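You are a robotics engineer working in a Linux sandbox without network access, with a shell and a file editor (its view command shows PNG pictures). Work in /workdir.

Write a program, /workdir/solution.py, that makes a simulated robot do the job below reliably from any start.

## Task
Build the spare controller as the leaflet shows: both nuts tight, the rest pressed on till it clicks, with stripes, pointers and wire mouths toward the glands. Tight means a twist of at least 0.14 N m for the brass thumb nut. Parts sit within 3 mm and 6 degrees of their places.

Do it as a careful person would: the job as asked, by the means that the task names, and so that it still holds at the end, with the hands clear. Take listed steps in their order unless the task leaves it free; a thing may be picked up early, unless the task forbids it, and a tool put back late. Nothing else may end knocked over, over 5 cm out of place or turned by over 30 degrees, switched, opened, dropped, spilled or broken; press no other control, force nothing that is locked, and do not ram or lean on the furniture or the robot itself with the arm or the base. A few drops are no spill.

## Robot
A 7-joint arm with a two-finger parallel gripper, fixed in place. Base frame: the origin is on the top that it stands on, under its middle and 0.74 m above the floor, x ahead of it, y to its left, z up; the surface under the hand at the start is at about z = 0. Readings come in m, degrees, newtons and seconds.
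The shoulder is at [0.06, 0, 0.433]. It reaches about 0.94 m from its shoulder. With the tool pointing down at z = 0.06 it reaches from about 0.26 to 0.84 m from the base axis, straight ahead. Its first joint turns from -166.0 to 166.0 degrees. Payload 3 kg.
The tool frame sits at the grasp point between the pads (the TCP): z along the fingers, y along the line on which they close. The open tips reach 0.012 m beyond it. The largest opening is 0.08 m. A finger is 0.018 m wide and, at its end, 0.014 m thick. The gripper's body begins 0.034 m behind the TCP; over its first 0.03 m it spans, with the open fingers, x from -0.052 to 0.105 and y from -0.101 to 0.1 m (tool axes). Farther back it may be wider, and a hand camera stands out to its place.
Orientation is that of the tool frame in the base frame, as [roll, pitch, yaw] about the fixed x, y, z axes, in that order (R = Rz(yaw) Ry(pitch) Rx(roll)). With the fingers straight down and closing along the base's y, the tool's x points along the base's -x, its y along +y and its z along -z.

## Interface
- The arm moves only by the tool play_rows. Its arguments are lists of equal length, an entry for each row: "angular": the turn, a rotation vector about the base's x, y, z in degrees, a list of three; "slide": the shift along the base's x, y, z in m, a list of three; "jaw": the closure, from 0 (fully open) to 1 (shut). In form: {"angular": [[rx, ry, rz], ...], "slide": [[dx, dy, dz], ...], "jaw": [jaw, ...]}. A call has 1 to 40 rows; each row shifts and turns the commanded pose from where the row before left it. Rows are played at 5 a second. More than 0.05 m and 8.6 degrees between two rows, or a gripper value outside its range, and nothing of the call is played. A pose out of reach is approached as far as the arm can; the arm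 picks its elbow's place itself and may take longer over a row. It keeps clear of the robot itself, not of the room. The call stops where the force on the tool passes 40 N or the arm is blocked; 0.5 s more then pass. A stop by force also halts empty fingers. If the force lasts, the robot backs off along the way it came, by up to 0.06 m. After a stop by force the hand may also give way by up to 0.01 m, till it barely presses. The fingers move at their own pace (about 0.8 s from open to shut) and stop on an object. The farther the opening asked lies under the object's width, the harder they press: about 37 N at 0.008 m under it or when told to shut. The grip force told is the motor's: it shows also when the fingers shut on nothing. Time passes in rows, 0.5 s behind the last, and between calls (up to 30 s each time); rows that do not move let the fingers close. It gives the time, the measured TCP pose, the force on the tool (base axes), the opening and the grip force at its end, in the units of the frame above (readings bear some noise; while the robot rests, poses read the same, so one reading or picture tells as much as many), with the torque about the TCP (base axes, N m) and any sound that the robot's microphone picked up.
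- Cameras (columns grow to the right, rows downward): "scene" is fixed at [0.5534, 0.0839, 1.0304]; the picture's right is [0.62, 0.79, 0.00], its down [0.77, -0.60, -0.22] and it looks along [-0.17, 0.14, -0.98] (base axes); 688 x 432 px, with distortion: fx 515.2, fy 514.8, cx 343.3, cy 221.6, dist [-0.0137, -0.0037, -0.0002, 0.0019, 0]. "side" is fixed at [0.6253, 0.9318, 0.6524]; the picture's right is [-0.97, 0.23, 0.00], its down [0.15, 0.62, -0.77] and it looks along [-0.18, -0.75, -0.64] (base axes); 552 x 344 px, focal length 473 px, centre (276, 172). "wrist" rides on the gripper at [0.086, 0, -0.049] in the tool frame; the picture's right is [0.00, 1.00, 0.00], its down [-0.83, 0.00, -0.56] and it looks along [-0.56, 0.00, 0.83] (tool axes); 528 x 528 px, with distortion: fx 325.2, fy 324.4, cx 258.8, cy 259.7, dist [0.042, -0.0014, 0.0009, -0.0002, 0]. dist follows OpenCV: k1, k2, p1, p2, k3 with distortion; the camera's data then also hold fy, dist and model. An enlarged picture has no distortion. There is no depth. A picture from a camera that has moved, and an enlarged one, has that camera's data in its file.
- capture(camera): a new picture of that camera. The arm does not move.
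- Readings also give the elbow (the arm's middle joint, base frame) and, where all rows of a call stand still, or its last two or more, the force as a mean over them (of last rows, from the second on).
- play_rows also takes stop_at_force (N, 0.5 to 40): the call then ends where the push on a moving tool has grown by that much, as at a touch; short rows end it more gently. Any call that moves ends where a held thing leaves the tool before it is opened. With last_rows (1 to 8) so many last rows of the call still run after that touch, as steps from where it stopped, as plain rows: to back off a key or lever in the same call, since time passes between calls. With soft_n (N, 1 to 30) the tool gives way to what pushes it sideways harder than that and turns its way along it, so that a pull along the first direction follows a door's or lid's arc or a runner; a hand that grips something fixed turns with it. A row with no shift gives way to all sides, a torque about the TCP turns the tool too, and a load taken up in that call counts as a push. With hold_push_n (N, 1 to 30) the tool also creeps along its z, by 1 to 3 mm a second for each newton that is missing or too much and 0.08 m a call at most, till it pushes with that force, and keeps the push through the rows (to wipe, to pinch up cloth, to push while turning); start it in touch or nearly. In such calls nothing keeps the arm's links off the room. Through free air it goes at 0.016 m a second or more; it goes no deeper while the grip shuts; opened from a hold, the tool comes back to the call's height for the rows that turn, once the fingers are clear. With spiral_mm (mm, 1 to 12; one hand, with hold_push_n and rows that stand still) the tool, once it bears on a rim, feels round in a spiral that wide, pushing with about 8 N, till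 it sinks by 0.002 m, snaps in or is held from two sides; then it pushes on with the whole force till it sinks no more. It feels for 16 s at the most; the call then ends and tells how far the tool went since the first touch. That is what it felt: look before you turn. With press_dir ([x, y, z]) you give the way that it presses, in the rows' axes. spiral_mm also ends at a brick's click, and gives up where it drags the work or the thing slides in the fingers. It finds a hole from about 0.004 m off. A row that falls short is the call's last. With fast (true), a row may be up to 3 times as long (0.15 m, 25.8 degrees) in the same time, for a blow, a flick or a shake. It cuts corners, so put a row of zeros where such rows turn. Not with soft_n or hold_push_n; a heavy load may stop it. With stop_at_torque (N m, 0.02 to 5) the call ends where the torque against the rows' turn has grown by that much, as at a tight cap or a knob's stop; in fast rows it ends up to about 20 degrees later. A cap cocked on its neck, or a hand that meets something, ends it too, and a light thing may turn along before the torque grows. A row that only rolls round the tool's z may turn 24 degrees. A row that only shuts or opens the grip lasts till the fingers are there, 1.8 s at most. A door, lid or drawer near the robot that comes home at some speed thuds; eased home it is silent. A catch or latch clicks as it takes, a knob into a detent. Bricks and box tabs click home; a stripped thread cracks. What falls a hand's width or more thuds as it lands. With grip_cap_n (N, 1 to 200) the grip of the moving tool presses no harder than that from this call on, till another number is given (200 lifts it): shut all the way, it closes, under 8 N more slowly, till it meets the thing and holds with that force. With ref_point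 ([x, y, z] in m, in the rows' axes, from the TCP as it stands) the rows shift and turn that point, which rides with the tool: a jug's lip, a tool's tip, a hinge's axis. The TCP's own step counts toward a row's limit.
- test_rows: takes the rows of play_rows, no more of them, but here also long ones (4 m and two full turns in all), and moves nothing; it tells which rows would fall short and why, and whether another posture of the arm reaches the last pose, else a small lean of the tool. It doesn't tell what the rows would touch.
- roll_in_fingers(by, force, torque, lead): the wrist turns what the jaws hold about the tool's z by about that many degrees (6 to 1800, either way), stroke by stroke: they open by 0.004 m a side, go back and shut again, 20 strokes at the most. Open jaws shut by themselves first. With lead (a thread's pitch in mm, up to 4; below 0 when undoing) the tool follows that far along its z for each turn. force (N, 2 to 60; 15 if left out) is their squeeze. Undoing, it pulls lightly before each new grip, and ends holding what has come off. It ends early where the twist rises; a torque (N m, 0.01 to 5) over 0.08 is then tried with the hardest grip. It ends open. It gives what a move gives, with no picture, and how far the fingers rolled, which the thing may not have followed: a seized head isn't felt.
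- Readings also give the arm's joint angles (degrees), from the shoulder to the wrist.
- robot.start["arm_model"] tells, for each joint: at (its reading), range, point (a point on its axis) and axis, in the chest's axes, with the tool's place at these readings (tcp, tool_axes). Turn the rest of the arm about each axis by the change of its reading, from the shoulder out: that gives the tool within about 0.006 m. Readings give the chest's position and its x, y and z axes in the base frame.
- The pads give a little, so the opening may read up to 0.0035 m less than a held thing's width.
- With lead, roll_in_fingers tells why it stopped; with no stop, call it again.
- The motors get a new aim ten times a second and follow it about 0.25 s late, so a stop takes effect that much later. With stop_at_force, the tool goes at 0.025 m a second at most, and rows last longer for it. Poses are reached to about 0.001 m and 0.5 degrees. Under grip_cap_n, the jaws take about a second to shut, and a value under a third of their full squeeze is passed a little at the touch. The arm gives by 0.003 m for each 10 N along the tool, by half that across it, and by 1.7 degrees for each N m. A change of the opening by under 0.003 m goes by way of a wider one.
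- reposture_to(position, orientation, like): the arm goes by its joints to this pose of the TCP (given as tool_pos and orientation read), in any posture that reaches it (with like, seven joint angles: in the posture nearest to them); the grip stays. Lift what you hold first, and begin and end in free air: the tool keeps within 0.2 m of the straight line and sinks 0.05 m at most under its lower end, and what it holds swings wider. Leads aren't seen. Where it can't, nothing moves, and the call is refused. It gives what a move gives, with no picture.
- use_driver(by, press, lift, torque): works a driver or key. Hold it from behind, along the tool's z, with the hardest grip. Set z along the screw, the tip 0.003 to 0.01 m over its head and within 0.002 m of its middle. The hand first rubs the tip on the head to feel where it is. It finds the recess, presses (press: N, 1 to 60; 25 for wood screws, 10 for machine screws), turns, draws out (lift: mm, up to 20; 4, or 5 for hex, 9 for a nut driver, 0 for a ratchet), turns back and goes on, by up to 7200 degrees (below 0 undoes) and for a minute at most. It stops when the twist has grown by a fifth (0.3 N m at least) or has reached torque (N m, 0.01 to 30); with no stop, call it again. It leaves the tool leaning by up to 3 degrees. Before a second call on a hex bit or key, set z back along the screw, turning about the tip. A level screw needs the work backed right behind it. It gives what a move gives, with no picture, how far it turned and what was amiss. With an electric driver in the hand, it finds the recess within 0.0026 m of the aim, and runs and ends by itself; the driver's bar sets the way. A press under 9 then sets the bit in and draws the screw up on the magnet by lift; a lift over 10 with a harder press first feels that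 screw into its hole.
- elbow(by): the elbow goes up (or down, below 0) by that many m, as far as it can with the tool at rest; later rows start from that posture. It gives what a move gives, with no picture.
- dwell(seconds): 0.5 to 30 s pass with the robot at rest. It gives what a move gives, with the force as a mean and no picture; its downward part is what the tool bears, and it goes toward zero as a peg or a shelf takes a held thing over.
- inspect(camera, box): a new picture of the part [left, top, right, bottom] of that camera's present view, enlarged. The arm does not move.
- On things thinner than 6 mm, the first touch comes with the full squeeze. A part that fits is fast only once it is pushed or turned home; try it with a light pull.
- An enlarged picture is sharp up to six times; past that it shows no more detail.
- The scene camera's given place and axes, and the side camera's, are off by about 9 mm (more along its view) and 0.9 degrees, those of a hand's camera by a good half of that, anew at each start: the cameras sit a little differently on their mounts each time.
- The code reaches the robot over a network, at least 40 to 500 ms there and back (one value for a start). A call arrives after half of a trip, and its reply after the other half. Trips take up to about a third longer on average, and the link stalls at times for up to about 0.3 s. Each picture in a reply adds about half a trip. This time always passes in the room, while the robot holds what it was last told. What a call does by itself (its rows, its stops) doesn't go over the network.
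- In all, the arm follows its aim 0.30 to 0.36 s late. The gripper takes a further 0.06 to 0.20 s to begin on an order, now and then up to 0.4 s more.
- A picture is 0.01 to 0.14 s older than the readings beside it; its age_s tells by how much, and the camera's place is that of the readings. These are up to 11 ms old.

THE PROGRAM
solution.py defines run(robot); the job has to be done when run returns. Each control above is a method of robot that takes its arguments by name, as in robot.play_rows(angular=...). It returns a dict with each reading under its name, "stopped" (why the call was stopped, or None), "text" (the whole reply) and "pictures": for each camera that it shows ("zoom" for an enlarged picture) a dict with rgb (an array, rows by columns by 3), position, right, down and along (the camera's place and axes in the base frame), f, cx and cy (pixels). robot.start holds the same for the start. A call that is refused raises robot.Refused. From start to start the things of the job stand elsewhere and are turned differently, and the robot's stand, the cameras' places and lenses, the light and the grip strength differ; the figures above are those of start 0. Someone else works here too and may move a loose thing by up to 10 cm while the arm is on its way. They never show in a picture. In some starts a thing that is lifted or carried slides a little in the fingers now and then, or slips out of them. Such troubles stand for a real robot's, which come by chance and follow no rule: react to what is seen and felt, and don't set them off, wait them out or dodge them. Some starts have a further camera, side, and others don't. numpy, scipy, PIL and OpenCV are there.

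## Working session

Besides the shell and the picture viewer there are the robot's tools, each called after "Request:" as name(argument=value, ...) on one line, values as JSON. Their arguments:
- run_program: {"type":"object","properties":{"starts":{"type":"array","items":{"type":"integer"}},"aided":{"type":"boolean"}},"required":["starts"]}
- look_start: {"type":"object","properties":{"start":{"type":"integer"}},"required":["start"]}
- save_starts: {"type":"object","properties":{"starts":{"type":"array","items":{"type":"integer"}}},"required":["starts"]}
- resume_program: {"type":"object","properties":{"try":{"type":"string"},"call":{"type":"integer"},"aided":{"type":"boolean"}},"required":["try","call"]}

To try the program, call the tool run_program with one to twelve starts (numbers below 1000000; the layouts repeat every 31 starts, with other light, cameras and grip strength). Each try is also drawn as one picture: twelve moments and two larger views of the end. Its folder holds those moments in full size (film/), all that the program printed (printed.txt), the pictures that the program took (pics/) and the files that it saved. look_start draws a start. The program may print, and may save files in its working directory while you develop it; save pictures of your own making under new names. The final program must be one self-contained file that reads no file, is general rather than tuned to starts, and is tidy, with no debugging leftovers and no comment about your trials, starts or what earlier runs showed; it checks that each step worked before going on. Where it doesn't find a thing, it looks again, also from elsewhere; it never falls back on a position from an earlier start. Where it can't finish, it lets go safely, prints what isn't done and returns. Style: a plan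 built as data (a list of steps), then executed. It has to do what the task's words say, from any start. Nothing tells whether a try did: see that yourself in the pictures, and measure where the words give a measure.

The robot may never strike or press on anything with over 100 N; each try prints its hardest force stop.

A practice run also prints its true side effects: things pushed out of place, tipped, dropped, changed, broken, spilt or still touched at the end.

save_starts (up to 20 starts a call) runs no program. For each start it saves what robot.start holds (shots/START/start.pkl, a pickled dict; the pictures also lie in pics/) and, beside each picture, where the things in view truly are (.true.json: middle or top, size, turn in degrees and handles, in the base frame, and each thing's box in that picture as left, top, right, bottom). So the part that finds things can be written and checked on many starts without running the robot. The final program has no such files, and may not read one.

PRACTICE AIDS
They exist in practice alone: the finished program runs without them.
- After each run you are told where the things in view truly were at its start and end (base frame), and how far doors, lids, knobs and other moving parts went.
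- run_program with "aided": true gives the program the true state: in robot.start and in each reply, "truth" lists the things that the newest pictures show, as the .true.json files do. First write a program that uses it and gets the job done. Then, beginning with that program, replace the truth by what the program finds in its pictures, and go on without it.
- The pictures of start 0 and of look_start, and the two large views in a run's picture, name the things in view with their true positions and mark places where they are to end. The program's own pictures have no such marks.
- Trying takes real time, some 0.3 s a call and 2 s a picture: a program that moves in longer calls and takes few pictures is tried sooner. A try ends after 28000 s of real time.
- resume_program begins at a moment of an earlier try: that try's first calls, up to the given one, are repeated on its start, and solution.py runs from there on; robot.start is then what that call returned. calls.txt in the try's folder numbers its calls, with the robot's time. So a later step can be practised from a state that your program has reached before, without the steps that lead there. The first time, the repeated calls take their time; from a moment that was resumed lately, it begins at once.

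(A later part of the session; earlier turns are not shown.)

```bash
cd /workdir; ls; wc -l src/*.py dev/*.py; cat mk; cat src/01_geom.py src/02_models.py
```

```text
dev
mk
pics
res
runs
shots
solution.py
src
start0
tab.py
   212 src/01_geom.py
   123 src/02_models.py
   178 src/03_view.py
    64 src/04_world.py
    72 src/05_kinematics.py
   120 src/06_arm.py
   316 src/07_colour.py
   309 src/08_scene.py
   194 src/09_grasps.py
   201 src/10_skills.py
   126 src/11_plan.py
    67 dev/ba.py
    19 dev/c1.py
    54 dev/c2.py
    16 dev/d.py
    23 dev/e.py
    29 dev/g1.py
    12 dev/g2.py
    12 dev/h1.py
    20 dev/h2.py
   109 dev/hook.py
    12 dev/k1.py
    27 dev/m1.py
    35 dev/m2.py
    31 dev/m3.py
    15 dev/m4.py
    16 dev/mont.py
    17 dev/o1.py
    24 dev/p1.py
    15 dev/pic.py
    11 dev/pl.py
    11 dev/pl2.py
    19 dev/q1.py
     2 dev/q2.py
     8 dev/s1.py
    19 dev/s2.py
     5 dev/st.py
    13 dev/t1.py
    72 dev/tools.py
     9 dev/v1.py
    18 dev/v10.py
    10 dev/v11.py
     7 dev/v12.py
    11 dev/v2.py
    30 dev/v3.py
    11 dev/v4.py
    19 dev/v5.py
     8 dev/v6.py
    27 dev/v7.py
    22 dev/v8.py
    12 dev/v9.py
    17 dev/w1.py
    30 dev/w2.py
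    11 dev/w3.py
    18 dev/w4.py
    24 dev/w5.py
     6 dev/w6.py
    77 dev/x0.py
    65 dev/x1.py
  3060 total
#!/bin/sh
cat src/*.py "$@" > solution.py
import functools
import itertools
from types import SimpleNamespace

import cv2
import numpy as np
from scipy.optimize import least_squares
from scipy.spatial.transform import Rotation

# ---------------------------------------------------------------- geometry
# Lengths are in mm and angles in degrees. A pose is a 4 x 4 matrix.

X, Y, Z = np.eye(3)


def unit(v):
    return v / np.maximum(np.linalg.norm(v, axis=-1, keepdims=True), 1e-12)


def shift(*xyz):
    pose = np.eye(4)
    pose[:3, 3] = np.hstack(xyz)
    return pose


def turn(rotvec):
    pose = np.eye(4)
    pose[:3, :3] = cv2.Rodrigues(np.radians(np.asarray(rotvec, float)))[0]
    return pose


def inverse(pose):
    return np.linalg.inv(pose)


def apply(pose, points):
    return np.asarray(points) @ pose[:3, :3].T + pose[:3, 3]


def nudged(pose, twist):
    """The pose shifted by twist[:3] and turned about its own origin by twist[3:]."""
    moved = turn(twist[3:]) @ pose
    moved[:3, 3] = pose[:3, 3] + twist[:3]
    return moved


def twist_between(a, b):
    """The twist with which nudged() takes pose a to pose b."""
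    rotvec = Rotation.from_matrix(b[:3, :3] @ a[:3, :3].T).as_rotvec(degrees=True)
    return np.r_[b[:3, 3] - a[:3, 3], rotvec]


def gap(a, b):
    """The distance and the angle between two poses."""
    twist = twist_between(a, b)
    return np.linalg.norm(twist[:3]), np.linalg.norm(twist[3:])


def angle(u, v):
    return np.degrees(np.arccos(np.clip(unit(u) @ unit(v), -1, 1)))


def heading(v):
    return np.degrees(np.arctan2(v[1], v[0]))


def flat(x, y, yaw, z=0.0):
    return shift(x, y, z) @ turn(Z * yaw)


class Solid:
    """A convex prism: an anticlockwise outline drawn from z0 to z1, then placed."""

    def __init__(self, outline, z0, z1, paint, place=None, taper=1.0, bevel=0.0):
        outline = np.asarray(outline, float)
        count, middle = len(outline), outline.mean(0)
        low = np.c_[outline, np.full(count, z0)]
        high = np.c_[middle + (outline - middle) * taper, np.full(count, z1)]
        self.corners = apply(np.eye(4) if place is None else place, np.r_[low, high])
        self.paint, self.bevel = paint, bevel
        self.shade = {"white": 1, "black": -1}.get(paint, 0) * (z1 - z0 < 0.1)  # of a mark against its face
        ring = [(i, (i + 1) % count) for i in range(count)]
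        self.faces = [[i, j, j + count, i + count] for i, j in ring]
        self.faces += [list(range(count))[::-1], list(range(count, 2 * count))]
        a, b, c = (self.corners[[face[k] for face in self.faces]] for k in range(3))
        self.normals = unit(np.cross(b - a, c - b))
        self.offsets = (self.normals * a).sum(1)
        # Each edge: its two corners, then the two faces that meet in it.
        self.edges = np.array([edge for i, j in ring for edge in (
            (i, j, i, count), (i + count, j + count, i, count + 1), (j, j + count, i, j))])


def oblong(x, y, width, depth, radius=0.0):
    signs = np.array([(1, 1), (-1, 1), (-1, -1), (1, -1)])
    corners = (x, y) + signs * (width / 2 - radius, depth / 2 - radius)
    if not radius:
        return corners
    arcs = np.radians(90 * np.arange(4)[:, None] + np.linspace(0, 90, 5))
    return (corners[:, None] + radius * np.stack([np.cos(arcs), np.sin(arcs)], -1)).reshape(-1, 2)


def circle(x, y, diameter, sides=24):
    around = np.radians(np.arange(sides) * 360 / sides)
    return (x, y) + diameter / 2 * np.c_[np.cos(around), np.sin(around)]


def block(x, y, width, depth, z0, z1, paint, **more):
    return Solid(oblong(x, y, width, depth), z0, z1, paint, **more)


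def post(x, y, diameter, z0, z1, paint, sides=24, **more):
    return Solid(circle(x, y, diameter, sides), z0, z1, paint, **more)


def mark(outline, z, paint, place=None):
    """A flat patch on a face."""
    return Solid(outline, z - 0.01, z + 0.03, paint, place)


class Shape:
    """A thing made of solids, with sample points on its edges and faces, that far apart."""

    def __init__(self, solids, spacing=1.0):
        self.solids, self.spacing = solids, spacing
        self.corners = np.concatenate([s.corners for s in solids])
        self.low, self.high = self.corners.min(0), self.corners.max(0)
        self.middle = (self.low + self.high) / 2
        self.radius = np.linalg.norm(self.corners - self.middle, axis=1).max()
        self.middles = np.array([s.corners.mean(0) for s in solids])
        self.radii = np.array([np.linalg.norm(s.corners - s.corners.mean(0), axis=1).max() for s in solids])

    def distance(self, points, most=1e3, paint=None):
        """A lower bound of each point's distance (in the shape's frame), told up to most."""
        distances = np.full(len(points), float(most))
        close = np.flatnonzero(np.abs(points - self.middle).max(1, initial=0) < self.radius + most)
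        points = points[close]
        for solid in self.solids:
            if paint in (None, solid.paint):
                boxed = (points > solid.corners.min(0) - most) & (points < solid.corners.max(0) + most)
                near = np.flatnonzero(boxed.all(1))
                outside = (points[near] @ solid.normals.T - solid.offsets).max(1)
                distances[close[near]] = np.minimum(distances[close[near]], outside)
        return distances

    def hides(self, points, eye):
        """Which of the points (in the shape's frame) it hides from the eye."""
        hidden, rays = np.zeros(len(points), bool), eye - points
        lengths, offs = np.linalg.norm(rays, axis=1), eye - self.middles
        passes = (offs ** 2).sum(1, keepdims=True) - (offs @ rays.T / lengths) ** 2 < self.radii[:, None] ** 2
        for solid, passing in zip(self.solids, passes):
            near = np.flatnonzero(passing & ~hidden)
            if len(near):
                room, rate = solid.offsets[:, None] - solid.normals @ points[near].T, solid.normals @ rays[near].T
                reached = room / np.where(np.abs(rate) < 1e-9, 1e-9, rate)
                enter = np.where(rate <= -1e-9, reached, 0).max(0)
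                leave = np.where(rate > -1e-9, reached, 1).min(0)
                hidden[near] = (leave - enter) * lengths[near] > 0.02
        return hidden

    def edges(self):
        """Samples along the edges, less those where two solids of one paint lie flush."""
        ends = np.concatenate([s.corners[s.edges[:, :2]] for s in self.solids])
        sides = np.concatenate([s.normals[s.edges[:, 2:]] for s in self.solids])
        owners = [s for s in self.solids for _ in s.edges]
        lengths = np.linalg.norm(ends[:, 1] - ends[:, 0], axis=1)
        sharp = (sides[:, 0] * sides[:, 1]).sum(1) < 0.8
        counts = np.diff(np.round(np.r_[0, np.cumsum(lengths * (lengths > 0.1))] / self.spacing)).astype(int)
        edge = np.repeat(np.arange(len(counts)), counts)
        part_way = np.concatenate([(np.arange(n) + 1) / (n + 1) for n in counts])
        points = ends[edge, 0] + (ends[edge, 1] - ends[edge, 0]) * part_way[:, None]
        paints = np.array([s.paint for s in owners])[edge]
        keep = np.ones(len(edge), bool)
        for paint in set(paints):
            own = np.flatnonzero((paints == paint) & sharp[edge])
            a, b = 0.3 * sides[edge[own]].transpose(1, 0, 2)
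            before, behind, beyond = (self.distance(points[own] + by, 1, paint) < 0 for by in (a - b, b - a, a + b))
            keep[own] = ~((before != behind) & ~beyond)
        edge = edge[keep]
        return SimpleNamespace(points=points[keep], tangents=unit(ends[edge, 1] - ends[edge, 0]), sides=sides[edge],
                               sharp=sharp[edge], bevels=np.array([s.bevel for s in owners])[edge],
                               shades=np.array([s.shade for s in owners])[edge])

    def edges_seen(self, eye):
        """The visible edge samples: their places, tangents, ways outward across the view and shades."""
        edges = self.edges
        sight = unit(eye - edges.points)
        facing = np.einsum("nkj,nj->nk", edges.sides, sight) > 0
        outline = facing[:, 0] != facing[:, 1]
        across = np.cross(edges.tangents, sight)
        seen = (outline | facing.all(1) & edges.sharp) & (np.linalg.norm(across, axis=1) > 0.25)
        points, outward, across = edges.points[seen], edges.sides[seen].sum(1), unit(across[seen])
        sideways = np.where(edges.shades[seen, None], edges.sides[seen, 0], outward)
        across *= np.where((across * sideways).sum(1) < 0, -1, 1)[:, None]
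        clear = ~self.hides(points + 0.12 * unit(outward), eye)
        rounding = np.where(outline[seen, None], across, unit(outward)) - outward
        points = points + (edges.bevels * edges.sharp)[seen, None] * rounding
        return points[clear], edges.tangents[seen][clear], across[clear], edges.shades[seen][clear]

    @functools.cache
    def skin(self, spacing):
        """Samples spread evenly over the open faces, with their normals and paints."""
        fans = [(s.corners[[face[0], b, c]], normal, s.paint) for s in self.solids
                for face, normal in zip(s.faces, s.normals) for b, c in zip(face[1:], face[2:])]
        corners, normals, paints = map(np.array, zip(*fans))
        areas = np.linalg.norm(np.cross(corners[:, 1] - corners[:, 0], corners[:, 2] - corners[:, 0]), axis=1) / 2
        fan = np.searchsorted(np.cumsum(areas), np.arange(0.5 * spacing ** 2, areas.sum(), spacing ** 2))
        shares = np.arange(1, len(fan) + 1)[:, None] * (0.7548777, 0.5698403) % 1
        shares = np.where(shares.sum(1, keepdims=True) > 1, 1 - shares, shares)
        points = corners[fan, 0] + np.einsum("nk,nkj->nj", shares, corners[fan, 1:] - corners[fan, :1])
        free = self.distance(points + 0.015 * normals[fan], 1) > 0
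        return SimpleNamespace(points=points[free], normals=normals[fan][free], paints=paints[fan][free])


# ---------------------------------------------------------------- the things of the job
# Case and board share a frame: x along the long side, the glands toward -y.
# A part's origin is where it bears on its seat, with z up and its marked side toward -y.

FRONT = turn(X * 90)  # stands an outline up, facing -y
PIN = 7.4  # the length of pins, blades and plug feet
FLOOR, RIM, WALL = 8.0, 25.5, 65.0  # the case's inner level, its height, and half its depth
POST = 16.0  # the board's level in the case
STUDS = ((-72, 36), (72, -14))
SOCKET = 10.0  # the sockets' level on the board
WAY = 7.62  # the plugs' pitch


def pair(x, y, apart, width, depth, z, paint):
    return [mark(oblong(x + side * apart, y, width, depth), z, paint) for side in (-1, 1)]


def pins(apart, width, depth, paint):
    return [block(side * apart, 0, width, depth, -PIN, 0, paint) for side in (-1, 1)]


def case_solids():
    outer, inner = oblong(0, 0, 191.7, 129.8, 9.2), oblong(0, 0, 185.2, 123.2, 6.7)
    solids = [Solid([outer[k - 1], outer[k], inner[k], inner[k - 1]], 3, RIM, "pale") for k in range(len(outer))]
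    solids.append(Solid(inner, 3, FLOOR, "pale"))
    for x, y in STUDS + ((-72, -42), (72, -42), (72, 42), (0, 36), (0, -36), (40, 0), (-40, 0)):
        solids.append(post(x, y, 11, FLOOR, POST - 0.2, "pale", 16, taper=0.8))
    solids += [post(x, y, 5, POST - 1, 30.5, "steel", 12) for x, y in STUDS]
    for side in (-1, 1):
        solids += [block(105 * side, 0, 22, 43.4, 0, 4.3, "pale"), post(107.4 * side, 0, 8.7, 4, 9, "steel", 12)]
    return solids + [post(x, 13.7, 19, WALL - 1, WALL + 18.5, "black", 12, place=FRONT) for x in (-50, -12, 32)]


def board_solids():
    solids = [block(0, 0, 166, 104, 0, 2, "blue")]
    for x, y in STUDS:
        solids += [mark(circle(x, y, 13.5), 2, "steel"), mark(circle(x, y, 6.6), 2.02, "any")]
    for x in (-36, -4):
        solids += [block(x, 32.7, 22, 17.6, 2, SOCKET, "black"), mark(oblong(x, 25.3, 8.1, 2.7), SOCKET, "white")]
        solids += pair(x, 33, 5, 4.9, 4.9, SOCKET, "black")
    solids += [block(-52, -2.2, 25, 18.5, 2, SOCKET, "black")] + pair(-52, -2, 6, 8.7, 4.1, SOCKET, "black")
    solids += [block(38, -0.1, 30.6, 11.2, 2, SOCKET, "black")] + pair(38, 0, 8, 10.8, 4.2, SOCKET, "black")
    for x, ways in ((-50, 2), (-12, 3), (32, 4)):
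        solids.append(block(x, -36, ways * WAY + 3.2, 13, 2, SOCKET, "green"))
        solids.append(mark(oblong(x, -36, ways * WAY - 0.6, 9.2), SOCKET, "any"))
    for x in (34, 66):
        solids += [block(x, 34, 12, 12, 2, 9.7, "blue"), post(x, 34, 5, 9.7, 20, "steel", 12)]
    return solids + [block(5 * fin, 1, 2, 18, 2, 26, "steel") for fin in range(-3, 4)]


def short_holder_solids():
    solids = [block(0, 0, 156, 48, 0, 5, "grey", bevel=1)]
    for x in (-55, 0):
        solids += [block(x, 0, 27, 22, 5, 14, "grey")] + pair(x, 0, 5, 4.2, 4.2, 14, "any")
    return solids + [block(55, 0, 30, 23, 5, 14, "grey")] + pair(55, 0, 6, 8.2, 3.5, 14, "any")


def long_holder_solids():
    solids = [block(0, 0, 204, 48, 0, 5, "grey", bevel=1), block(-78, 0, 35, 16, 5, 14, "grey")]
    for x, ways in ((-25.75, 2), (22.5, 3), (78.5, 4)):
        solids += [block(x, 0, ways * WAY + 7.1, 17, 5, 14, "grey"), mark(oblong(x, 0, ways * WAY + 0.9, 10), 14, "any")]
    return solids + pair(-78, 0, 8, 10, 3.4, 14, "any")


def capacitor_solids():
    around = np.radians(np.linspace(-116, -64, 4))
    arc = np.c_[np.cos(around), np.sin(around)]
    stripe = Solid(np.r_[11.2 * arc, 9.2 * arc[[-1, 0]]], 0.9, 34.1, "white", bevel=0.3)
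    body = post(0, 0, 21.8, 0, 34, "black", bevel=1, place=turn(Z * 7.5))
    return [body, stripe, mark(circle(0, 0, 17.2), 34, "steel")] + pins(5, 2, 2, "steel")


def plug_solids(ways):
    solids = [block(0, 0, ways * WAY + 0.7, 14, 0, 17, "green", bevel=0.6),
              block(0, 0, ways * WAY - 1.2, 8, -PIN, 0, "green")]
    for x in (np.arange(ways) - (ways - 1) / 2) * WAY:
        solids += [mark(circle(x, 0.7, 5.4, 16), 17, "steel"), mark(oblong(x, 7.3, 5.1, 5.1), 7, "black", FRONT)]
    return solids


class Kind:
    """A sort of thing: its shape and chief paint, and for a part the size of its body.

    alike is the least turn about z after which it looks the same, bulk what the hand keeps clear of,
    handle the middle and size of what the pads bear on, and entry how far it goes into or onto its seat."""

    def __init__(self, name, solids, paint, size=None, alike=360, is_round=False, spacing=0.8, bulk=None,
                 handle=None, entry=PIN):
        self.name, self.paint, self.size, self.alike, self.is_round = name, paint, size, alike, is_round
        self.shape, self.bulk, self.entry = Shape(solids, spacing), bulk or solids, entry
        self.centre = Z * size[2] / 2 if size else self.shape.middle
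        self.handle = np.array(handle or (self.centre, size or 3 * [0]), float)
        self.pins = self.shape.corners[self.shape.corners[:, 2] < -1]


CASE = Kind("case", case_solids(), "pale", spacing=2.0)
CASE_BLOCK = Shape([Solid(oblong(0, 0, 191.7, 129.8, 9.2), 3, RIM, "not wood"), block(0, 0, 232, 43.4, 0, 4.3, "not wood")]
                   + [post(x, 13.7, 19, WALL - 1, WALL + 17, "not wood", 8, place=FRONT) for x in (-50, -12, 32)])
BOARD = Kind("circuit board", board_solids(), "blue", spacing=1.5, handle=((0, 1, 14), (32, 18, 24)), entry=14.5)
SHORT_HOLDER = Kind("short holder", short_holder_solids(), "grey", spacing=1.5)
LONG_HOLDER = Kind("long holder", long_holder_solids(), "grey", spacing=1.5)
LEAFLET = Kind("leaflet", [block(0, 151, 422, 302, -1, 0, "not wood", place=turn(X * 61))], "not wood", spacing=5.0,
               bulk=[block(0, 100 + 0.277 * z, 426, 200 - 0.554 * z, 0, z + 7, "any") for z in range(0, 264, 7)]
               + [block(0, 680, 3000, 1000, 0, 1000, "any")])  # with the wall behind it
PLATE = Kind("robot's plate", [block(5, 32, 310, 364, 0, 100, "not wood")], "not wood")

CAPACITOR = Kind("capacitor", capacitor_solids(), "black", (22, 22, 34), is_round=True)
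RELAY = Kind("relay", [block(0, 0, 24, 18, 0, 25, "orange", bevel=0.7)] + pins(6, 6, 1.4, "brass"),
             "orange", (24, 18, 25), alike=180)
FUSE = Kind("fuse", [block(0, 0, 28, 8.2, 0, 18, "yellow", bevel=0.6), block(0, 0, 29.2, 9.2, 18, 21, "yellow", bevel=0.5)]
            + pins(8, 8, 1.4, "steel"), "yellow", (29.2, 9.2, 21), alike=180, handle=((0, 0, 19.5), (29.2, 9.2, 3)))
PLUGS = {ways: Kind(f"{ways}-way plug", plug_solids(ways), "green", (ways * WAY + 0.7, 14, 17)) for ways in (2, 3, 4)}
KNOB = Kind("knob", [post(0, 0, 16.2, 0, 15.3, "black"), post(0, 0, 14.4, 14, 16.8, "black"),
                     mark(oblong(0, -3.6, 1.5, 7.3), 16.8, "white"), mark(oblong(0, 8.5, 1.5, 15), 8.2, "white", FRONT)],
            "black", (15.6, 15.6, 16.8), is_round=True, spacing=0.6, handle=((0, 0, 7.7), (16.2, 16.2, 15.3)), entry=9.5)
NUT = Kind("thumb nut", [post(0, 0, 11.7, 0, 9, "brass"), post(0, 0, 18.8, 9, 19, "brass", bevel=0.7),
                         mark(circle(0, 0, 5.9), 19, "black")],
           "brass", (19, 19, 19), alike=0, is_round=True, handle=((0, 0, 14), (18.8, 18.8, 10)), entry=12.5)
PARTS = {CAPACITOR: 2, RELAY: 1, FUSE: 1, PLUGS[2]: 1, PLUGS[3]: 1, PLUGS[4]: 1, KNOB: 2, NUT: 2}
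FLAT_THINGS = {BOARD: 70, LONG_HOLDER: 40, SHORT_HOLDER: 40}  # with the width of a patch of their paint
HOLDERS = {CAPACITOR: (SHORT_HOLDER, (-55, 0)), RELAY: (SHORT_HOLDER, (55,)), FUSE: (LONG_HOLDER, (-78,))}
```

```bash
cd /workdir; cat src/03_view.py src/04_world.py src/05_kinematics.py
```

```text
# ---------------------------------------------------------------- pictures and edge fitting

def camera_pose(picture):
    pose = shift(1000 * np.asarray(picture["position"]))
    axes = np.stack([picture[name] for name in ("right", "down", "along")], 1)
    pose[:3, :3] = Rotation.from_matrix(axes).as_matrix()
    return pose


class View:
    """One picture without distortion, taken from that tool pose by a camera on that mount."""

    def __init__(self, picture, tool, mount):
        self.rgb, self.focus = picture["rgb"], float(picture["f"])
        self.centre = np.array([picture["cx"], picture["cy"]], float)
        self.size = np.array(self.rgb.shape[1::-1])
        self.usable = np.full(self.rgb.shape[:2], 255, np.uint8)
        self.lens = np.array([[self.focus, 0, self.centre[0]], [0, self.focus, self.centre[1]], Z])
        if "dist" in picture:
            real = self.lens.copy()
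            real[1, 1] = picture.get("fy", self.focus)
            self.rgb, self.usable = (cv2.undistort(image, real, np.asarray(picture["dist"], float), None, self.lens)
                                     for image in (self.rgb, self.usable))
        self.usable = cv2.erode(self.usable // 255, np.ones((7, 7), np.uint8), borderValue=0)
        self.tool, self.pose = tool, tool @ mount
        self.paint_odds = self.range = None

    @property
    def eye(self):
        return self.pose[:3, 3]

    def project(self, points):
        seen = (points - self.eye) @ self.pose[:3, :3]
        return self.centre + self.focus * seen[..., :2] / np.maximum(seen[..., 2:], 1.0)

    def rays(self, pixels):
        pixels = (np.asarray(pixels, float) - self.centre) / self.focus
        return unit(np.concatenate([pixels, np.ones_like(pixels[..., :1])], -1) @ self.pose[:3, :3].T)

    def on_level(self, pixels, z):
        rays = self.rays(pixels)
        return self.eye + rays * (z - self.eye[2]) / np.minimum(rays[..., 2:], -1e-3)

    def read(self, image, points):
        """An image's values where the points appear; those beyond it get its border's."""
        columns, rows = np.moveaxis(np.clip(self.project(points) + 0.5, 0, self.size - 1).astype(int), -1, 0)
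        return image[rows, columns]

    def shows(self, points):
        return self.read(self.usable, points) > 0

    def covered(self, solids, pose, grown=0):
        """The pixels that these solids cover, and so many more around them."""
        mask = np.zeros_like(self.usable)
        for solid in solids:
            corners = apply(pose, solid.corners)
            if ((corners - self.eye) @ self.pose[:3, 2]).max() > 0:
                outline = np.clip(self.project(corners), -2e4, 2e4).round().astype(np.int32)
                cv2.fillConvexPoly(mask, cv2.convexHull(outline), 1)
        return cv2.dilate(mask, np.ones((2 * round(grown) + 1,) * 2, np.uint8)) > 0

    def scale(self, point):
        """Pixels for each mm at that point."""
        return self.focus / max((point - self.eye) @ self.pose[:3, 2], 1.0)

    def blurred(self, sigma):
        return self.blur_level(max(0, round(2 * np.log2(max(sigma, 0.1) / 0.7))))

    @functools.lru_cache(12)
    def blur_level(self, level):
        return cv2.GaussianBlur(self.rgb.astype(np.float32), (0, 0), 0.7 * 2 ** (level / 2))


def sample(image, pixels):
    """The image's values at a two-dimensional array of pixel places."""
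    return cv2.remap(image, pixels.astype(np.float32), None, cv2.INTER_LINEAR, borderMode=cv2.BORDER_REPLICATE)


CONTRASTS = np.array([[0.58, 2, 0], [0.58, -2, 2], [0.58, 0, -2]])  # a change of hue counts more than a shadow


class EdgeSearch:
    """The colour steps that a view shows beside the edges of a placed shape."""

    def __init__(self, view, shape, pose, reach, others=()):
        self.view = view
        points, tangents, across, shades = shape.edges_seen(apply(inverse(pose), view.eye))
        world = apply(pose, points)
        keep = view.shows(world)
        for other, place in others:
            back = inverse(place)
            keep &= ~other.hides(apply(back, world), apply(back, view.eye))
        self.points, world = points[keep], world[keep]
        self.across = across[keep] @ pose[:3, :3].T
        self.levels, self.strength = np.zeros((2, len(world), 1))
        if not len(world):
            return
        scale = view.scale(world.mean(0))
        step = max(reach / 12, 0.7 / scale)
        count = int(np.ceil(reach / step)) + 2
        steps = step * np.arange(-count, count + 1)
        line = world[:, None] + self.across[:, None] * steps[:, None]
        along = (tangents[keep] @ pose[:3, :3].T)[:, None] * max(0.3, 1.5 / scale)
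        image = view.blurred(0.6 * step * scale)
        colours = sum(sample(image, view.project(line + k * along)) for k in (-1, 0, 1)) / 3
        rise = np.linalg.norm((colours[:, 2:] - colours[:, :-2]) @ CONTRASTS, axis=2)
        contrast = (rise / (colours[:, 1:-1].mean(2) + 40))[:, 1:-1]
        before, here, after = rise[:, :-2], rise[:, 1:-1], rise[:, 2:]
        peak = (here > before) & (here >= after) & view.shows(line[:, 2:-2])
        peak &= (colours[:, 3:-1] - colours[:, 1:-3]).sum(2) * shades[keep, None] <= 0
        fraction = 0.5 * (before - after) / np.minimum(before - 2 * here + after, -1e-6)
        self.strength = peak * contrast ** 2 / (contrast ** 2 + 0.07 ** 2)
        self.strength *= np.sqrt(contrast / (contrast + 0.3))
        self.levels = (world * self.across).sum(1)[:, None] + steps[2:-2] + step * fraction * peak

    def match(self, world, width):
        """For each sample at its present place: the way to the best step, and its weight."""
        misses = self.levels - (world * self.across).sum(1)[:, None]
        weights = self.strength / (1 + (misses / width) ** 2) ** 2
        best = np.arange(len(world)), weights.argmax(1)
        return misses[best], weights[best]

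    def slopes(self, world, origin):
        """How the samples move across their edges under a twist about the origin."""
        return np.c_[self.across, np.radians(np.cross(world - origin, self.across))]


def fit_edges(shape, pose, views, reaches, spread=(5, 5, 5, 20, 20, 20), axes=None, others=()):
    """Refine a pose on the views' edges, within the spread (along the axes) of the guess.

    Each view may be shifted a little against the rest. Returns the pose and each edge sample's support."""
    axes = np.kron(np.eye(2), np.eye(3) if axes is None else axes)
    prior = axes @ np.diag(np.asarray(spread, float) ** -2) @ axes.T
    guess, supports, offsets = pose, [], np.zeros((len(views), 3))
    for reach in reaches:
        searches = [EdgeSearch(view, shape, shift(by) @ pose, reach, others) for view, by in zip(views, offsets)]
        for width in reach * np.array([0.8, 0.6, 0.45, 0.35, 0.3]):
            stiffness = np.repeat([0.03 * len(search.points) / width ** 2 + 10 for search in searches], 3)
            normal = np.diag(np.r_[np.zeros(6), stiffness])
            normal[:6, :6] = prior
            pull, supports = np.r_[prior @ twist_between(pose, guess), -stiffness * offsets.ravel()], []
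            for search, by, own in zip(searches, offsets, np.eye(len(views))):
                world = apply(pose, search.points) + by
                misses, weights = search.match(world, width)
                slopes = np.c_[search.slopes(world, pose[:3, 3]), np.kron(own, search.across)]
                normal += slopes.T * weights @ slopes / width ** 2
                pull += slopes.T @ (weights * misses) / width ** 2
                supports.append(weights)
            step = np.linalg.solve(normal, pull)
            pose, offsets = nudged(pose, step[:6]), offsets + step[6:].reshape(-1, 3)
    return pose, np.concatenate([[0.0], *supports])


def fit_mount(shape, pose, views, mount, nominal, reaches, spread):
    """Refine the hand camera's mount together with the pose of a thing that all views show."""
    prior, guess, support = np.diag(np.r_[spread, [8] * 3, [1] * 3].astype(float) ** -2), pose, 0.0
    for reach in reaches:
        searches = [EdgeSearch(view, shape, pose, reach) for view in views]
        for width in reach * np.array([0.8, 0.6, 0.45, 0.35, 0.3]):
            normal, supports = prior.copy(), []
            pull = prior @ np.r_[twist_between(pose, guess), twist_between(mount, nominal)]
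            for search in searches:
                view = search.view
                world = apply(view.pose @ inverse(view.tool @ mount) @ pose, search.points)
                misses, weights = search.match(world, width)
                slopes = np.c_[search.slopes(world, pose[:3, 3]),
                               -search.slopes(world, view.eye) @ np.kron(np.eye(2), view.tool[:3, :3])]
                normal += slopes.T * weights @ slopes / width ** 2
                pull += slopes.T @ (weights * misses) / width ** 2
                supports.append(weights)
            step = np.linalg.solve(normal, pull)
            pose, mount = nudged(pose, step[:6]), nudged(mount, step[6:])
        support = np.concatenate(supports).mean()
        for view in views:
            view.pose = view.tool @ mount
    return pose, mount, support


# ---------------------------------------------------------------- the hand and the room

TIP = 12.3  # how far the fingers reach beyond the TCP
SIDEWAYS = np.eye(4)[:, [1, 2, 0, 3]]  # draws an outline in y and z along x
FINGER = Shape([block(0, 7, 18, 14, -6, TIP, "any"),
                Solid([(0, -36), (26, -36), (26, -23), (14, -6), (0, -6)], -10.5, 10.5, "any", SIDEWAYS)], 4)
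PALM = Shape([block(0, 0, 48, 202, -50, -34, "any"), block(0, 0, 64, 204, -110, -46, "any"),
              block(-42, 0, 24, 30, -86, -48, "any"), post(0, 0, 110, -240, -110, "any", 8),
              Solid([(60, -72), (98, -47), (115, -70), (80, -100), (30, -100)][::-1], -25, 25, "any", FRONT)], 14)


def hull_points(shape):
    return np.r_[shape.corners, shape.edges.points, shape.skin(1.3 * shape.spacing).points]


FINGER_POINTS, PALM_POINTS = hull_points(FINGER), hull_points(PALM)


def finger_points(opening):
    one = FINGER_POINTS + Y * opening / 2
    return np.r_[one, one * (1, -1, 1)]


def carried(poses, points):
    """The points under each pose of a batch."""
    poses = np.asarray(poses, np.float32)
    return (poses[..., :3, :] @ np.float32(np.c_[points, np.ones(len(points))].T)).swapaxes(-1, -2)


def hand_points(opening):
    return np.r_[PALM_POINTS, finger_points(opening)]


class Terrain:
    """The heights of placed solids over the table, in cells of 1 mm."""

    CORNER, CELLS = (-400, -1100), (2200, 1550)

    def __init__(self, placed, ground=0.0):
        self.heights, self.widened = np.zeros(self.CELLS, np.float32), {}
        outlines = [apply(pose, solid.corners) for solids, pose in placed for solid in solids]
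        for corners in sorted(outlines, key=lambda corners: corners[:, 2].max()):
            hull = cv2.convexHull(np.round(16 * (corners[:, :2] - self.CORNER)).astype(np.int32))
            cv2.fillConvexPoly(self.heights, hull, float(corners[:, 2].max()), shift=4)
        self.heights = np.maximum(self.heights, ground, dtype=np.float32)

    def under(self, points, margin):
        """The least heights at these places that keep that margin from everything."""
        if margin not in self.widened:
            form = cv2.MORPH_ELLIPSE if margin < 7 else cv2.MORPH_RECT
            heights = cv2.dilate(self.heights, cv2.getStructuringElement(form, (2 * margin + 1,) * 2))
            self.widened[margin] = np.where(heights > 0, heights + margin, np.float32(0.8 if margin < 7 else margin))
        columns, rows = (np.clip(points[..., k] - (self.CORNER[k] - 0.5), 0, self.CELLS[1 - k] - 1).astype(np.int32) for k in (0, 1))
        return self.widened[margin].take(rows * self.CELLS[1] + columns)

    def depth(self, points, margin):
        """How deep each set of points comes within that margin of anything; 0 if it stays clear."""
        return np.maximum(0, (self.under(points, margin) - points[..., 2]).max(-1))

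    def sunk(self, poses, points, margin):
        """That depth for the same points under each pose of a batch."""
        return np.concatenate([self.depth(carried(some, points), margin) for some in np.array_split(poses, 1 + len(poses) // 200)])


# ---------------------------------------------------------------- kinematics

def pose_of(reading):
    pose = shift(1000 * np.asarray(reading["tool_pos"]))
    pose[:3, :3] = Rotation.from_euler("xyz", reading["orientation"], degrees=True).as_matrix()
    return pose


def pointing_down(camera_side, tilt=0.0):
    """The tool with its camera toward that heading and raised by the tilt."""
    return turn(Z * camera_side) @ turn(X * 180) @ turn(Y * tilt)


class Kinematics:
    """The arm's joints and tool poses, for whole batches at a time."""

    SPARE = 6  # kept from the ends of each joint's range

    def __init__(self, start):
        model, chest = start["arm_model"], 1000 * np.asarray(start["chest position"])
        self.rest = np.asarray(model["at"], float)
        self.low, self.high = np.asarray(model["range"], float).T + [[self.SPARE], [-self.SPARE]]
        self.points = 1000 * np.asarray(model["point"]) + chest
        self.axes = unit(np.asarray(model["axis"], float))
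        self.tool = shift(1000 * np.asarray(model["tcp"]) + chest)
        self.tool[:3, :3] = Rotation.from_matrix(np.transpose(model["tool_axes"])).as_matrix()

    def forward(self, joints):
        """The tool's poses, and a point on and the way of each joint's axis."""
        chain = np.tile(np.eye(4), (len(joints), 1, 1))
        points, axes = [], []
        for point, axis, by in zip(self.points, self.axes, np.radians(joints - self.rest).T):
            points.append(chain[:, :3, :3] @ point + chain[:, :3, 3])
            axes.append(chain[:, :3, :3] @ axis)
            cross, by = np.cross(np.eye(3), axis), by[:, None, None]
            step = np.tile(np.eye(4), (len(joints), 1, 1))
            step[:, :3, :3] += np.sin(by) * cross + (1 - np.cos(by)) * (cross @ cross)
            step[:, :3, 3] = point - step[:, :3, :3] @ point
            chain = chain @ step
        return chain @ self.tool, np.stack(points, 1), np.stack(axes, 1)

    def follow(self, goals, joints, rounds=25):
        """Joints for the goals, found from those given, and whether each goal is reached."""
        goals, joints = np.asarray(goals), np.array(joints, float)
        upright = np.array([0, 0, 0.05, 0, 0.015, 0, 0])
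        for _ in range(rounds):
            tools, points, axes = self.forward(joints)
            turns = Rotation.from_matrix(goals[:, :3, :3] @ tools[:, :3, :3].transpose(0, 2, 1))
            errors = np.c_[goals[:, :3, 3] - tools[:, :3, 3], 5 * turns.as_rotvec(degrees=True)]
            slopes = np.concatenate([np.radians(np.cross(axes, tools[:, None, :3, 3] - points)), 5 * axes], 2)
            excess = joints - np.clip(joints, self.low, self.high)
            stiffness = upright ** 2 + 4.0 * (excess != 0) + 1e-3 + 2e-5 * (errors ** 2).sum(1, keepdims=True)
            normal = slopes @ slopes.transpose(0, 2, 1) + stiffness[:, None] * np.eye(7)
            pull = slopes @ errors[..., None] - (upright ** 2 * joints + 4.0 * excess)[..., None]
            step = np.linalg.solve(normal, pull)[..., 0]
            joints += step * np.minimum(1, 25 / np.abs(step).max(1, keepdims=True, initial=1e-9))
        return joints, (np.linalg.norm(errors, axis=1) < 1.0) & (np.abs(excess).max(1) < 2)

    def solve(self, goals):
        """A plain posture for each goal, and its strain (infinite if out of reach)."""
        goals = np.asarray(goals)
        bearing = heading(goals[:, :3, 3].T)
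        seeds = np.tile([0.0, 35, 0, 115, 0, 30, 0], (len(goals), 1))
        middle = (self.low[6] + self.high[6]) / 2
        seeds[:, 0] = bearing
        seeds[:, 6] = (bearing - heading(goals[:, :3, 0].T) - middle) % 360 - 180 + middle
        joints, reached = self.follow(goals, seeds)
        room = np.minimum(joints - self.low, self.high - joints)
        strain = np.maximum(0, 1 - room / 12).sum(1) + np.abs(joints[:, 2]) / 20 + np.abs(joints[:, 4]) / 90
        return joints, np.where(reached & (np.abs(joints[:, 2]) < 40), strain, np.inf)
```

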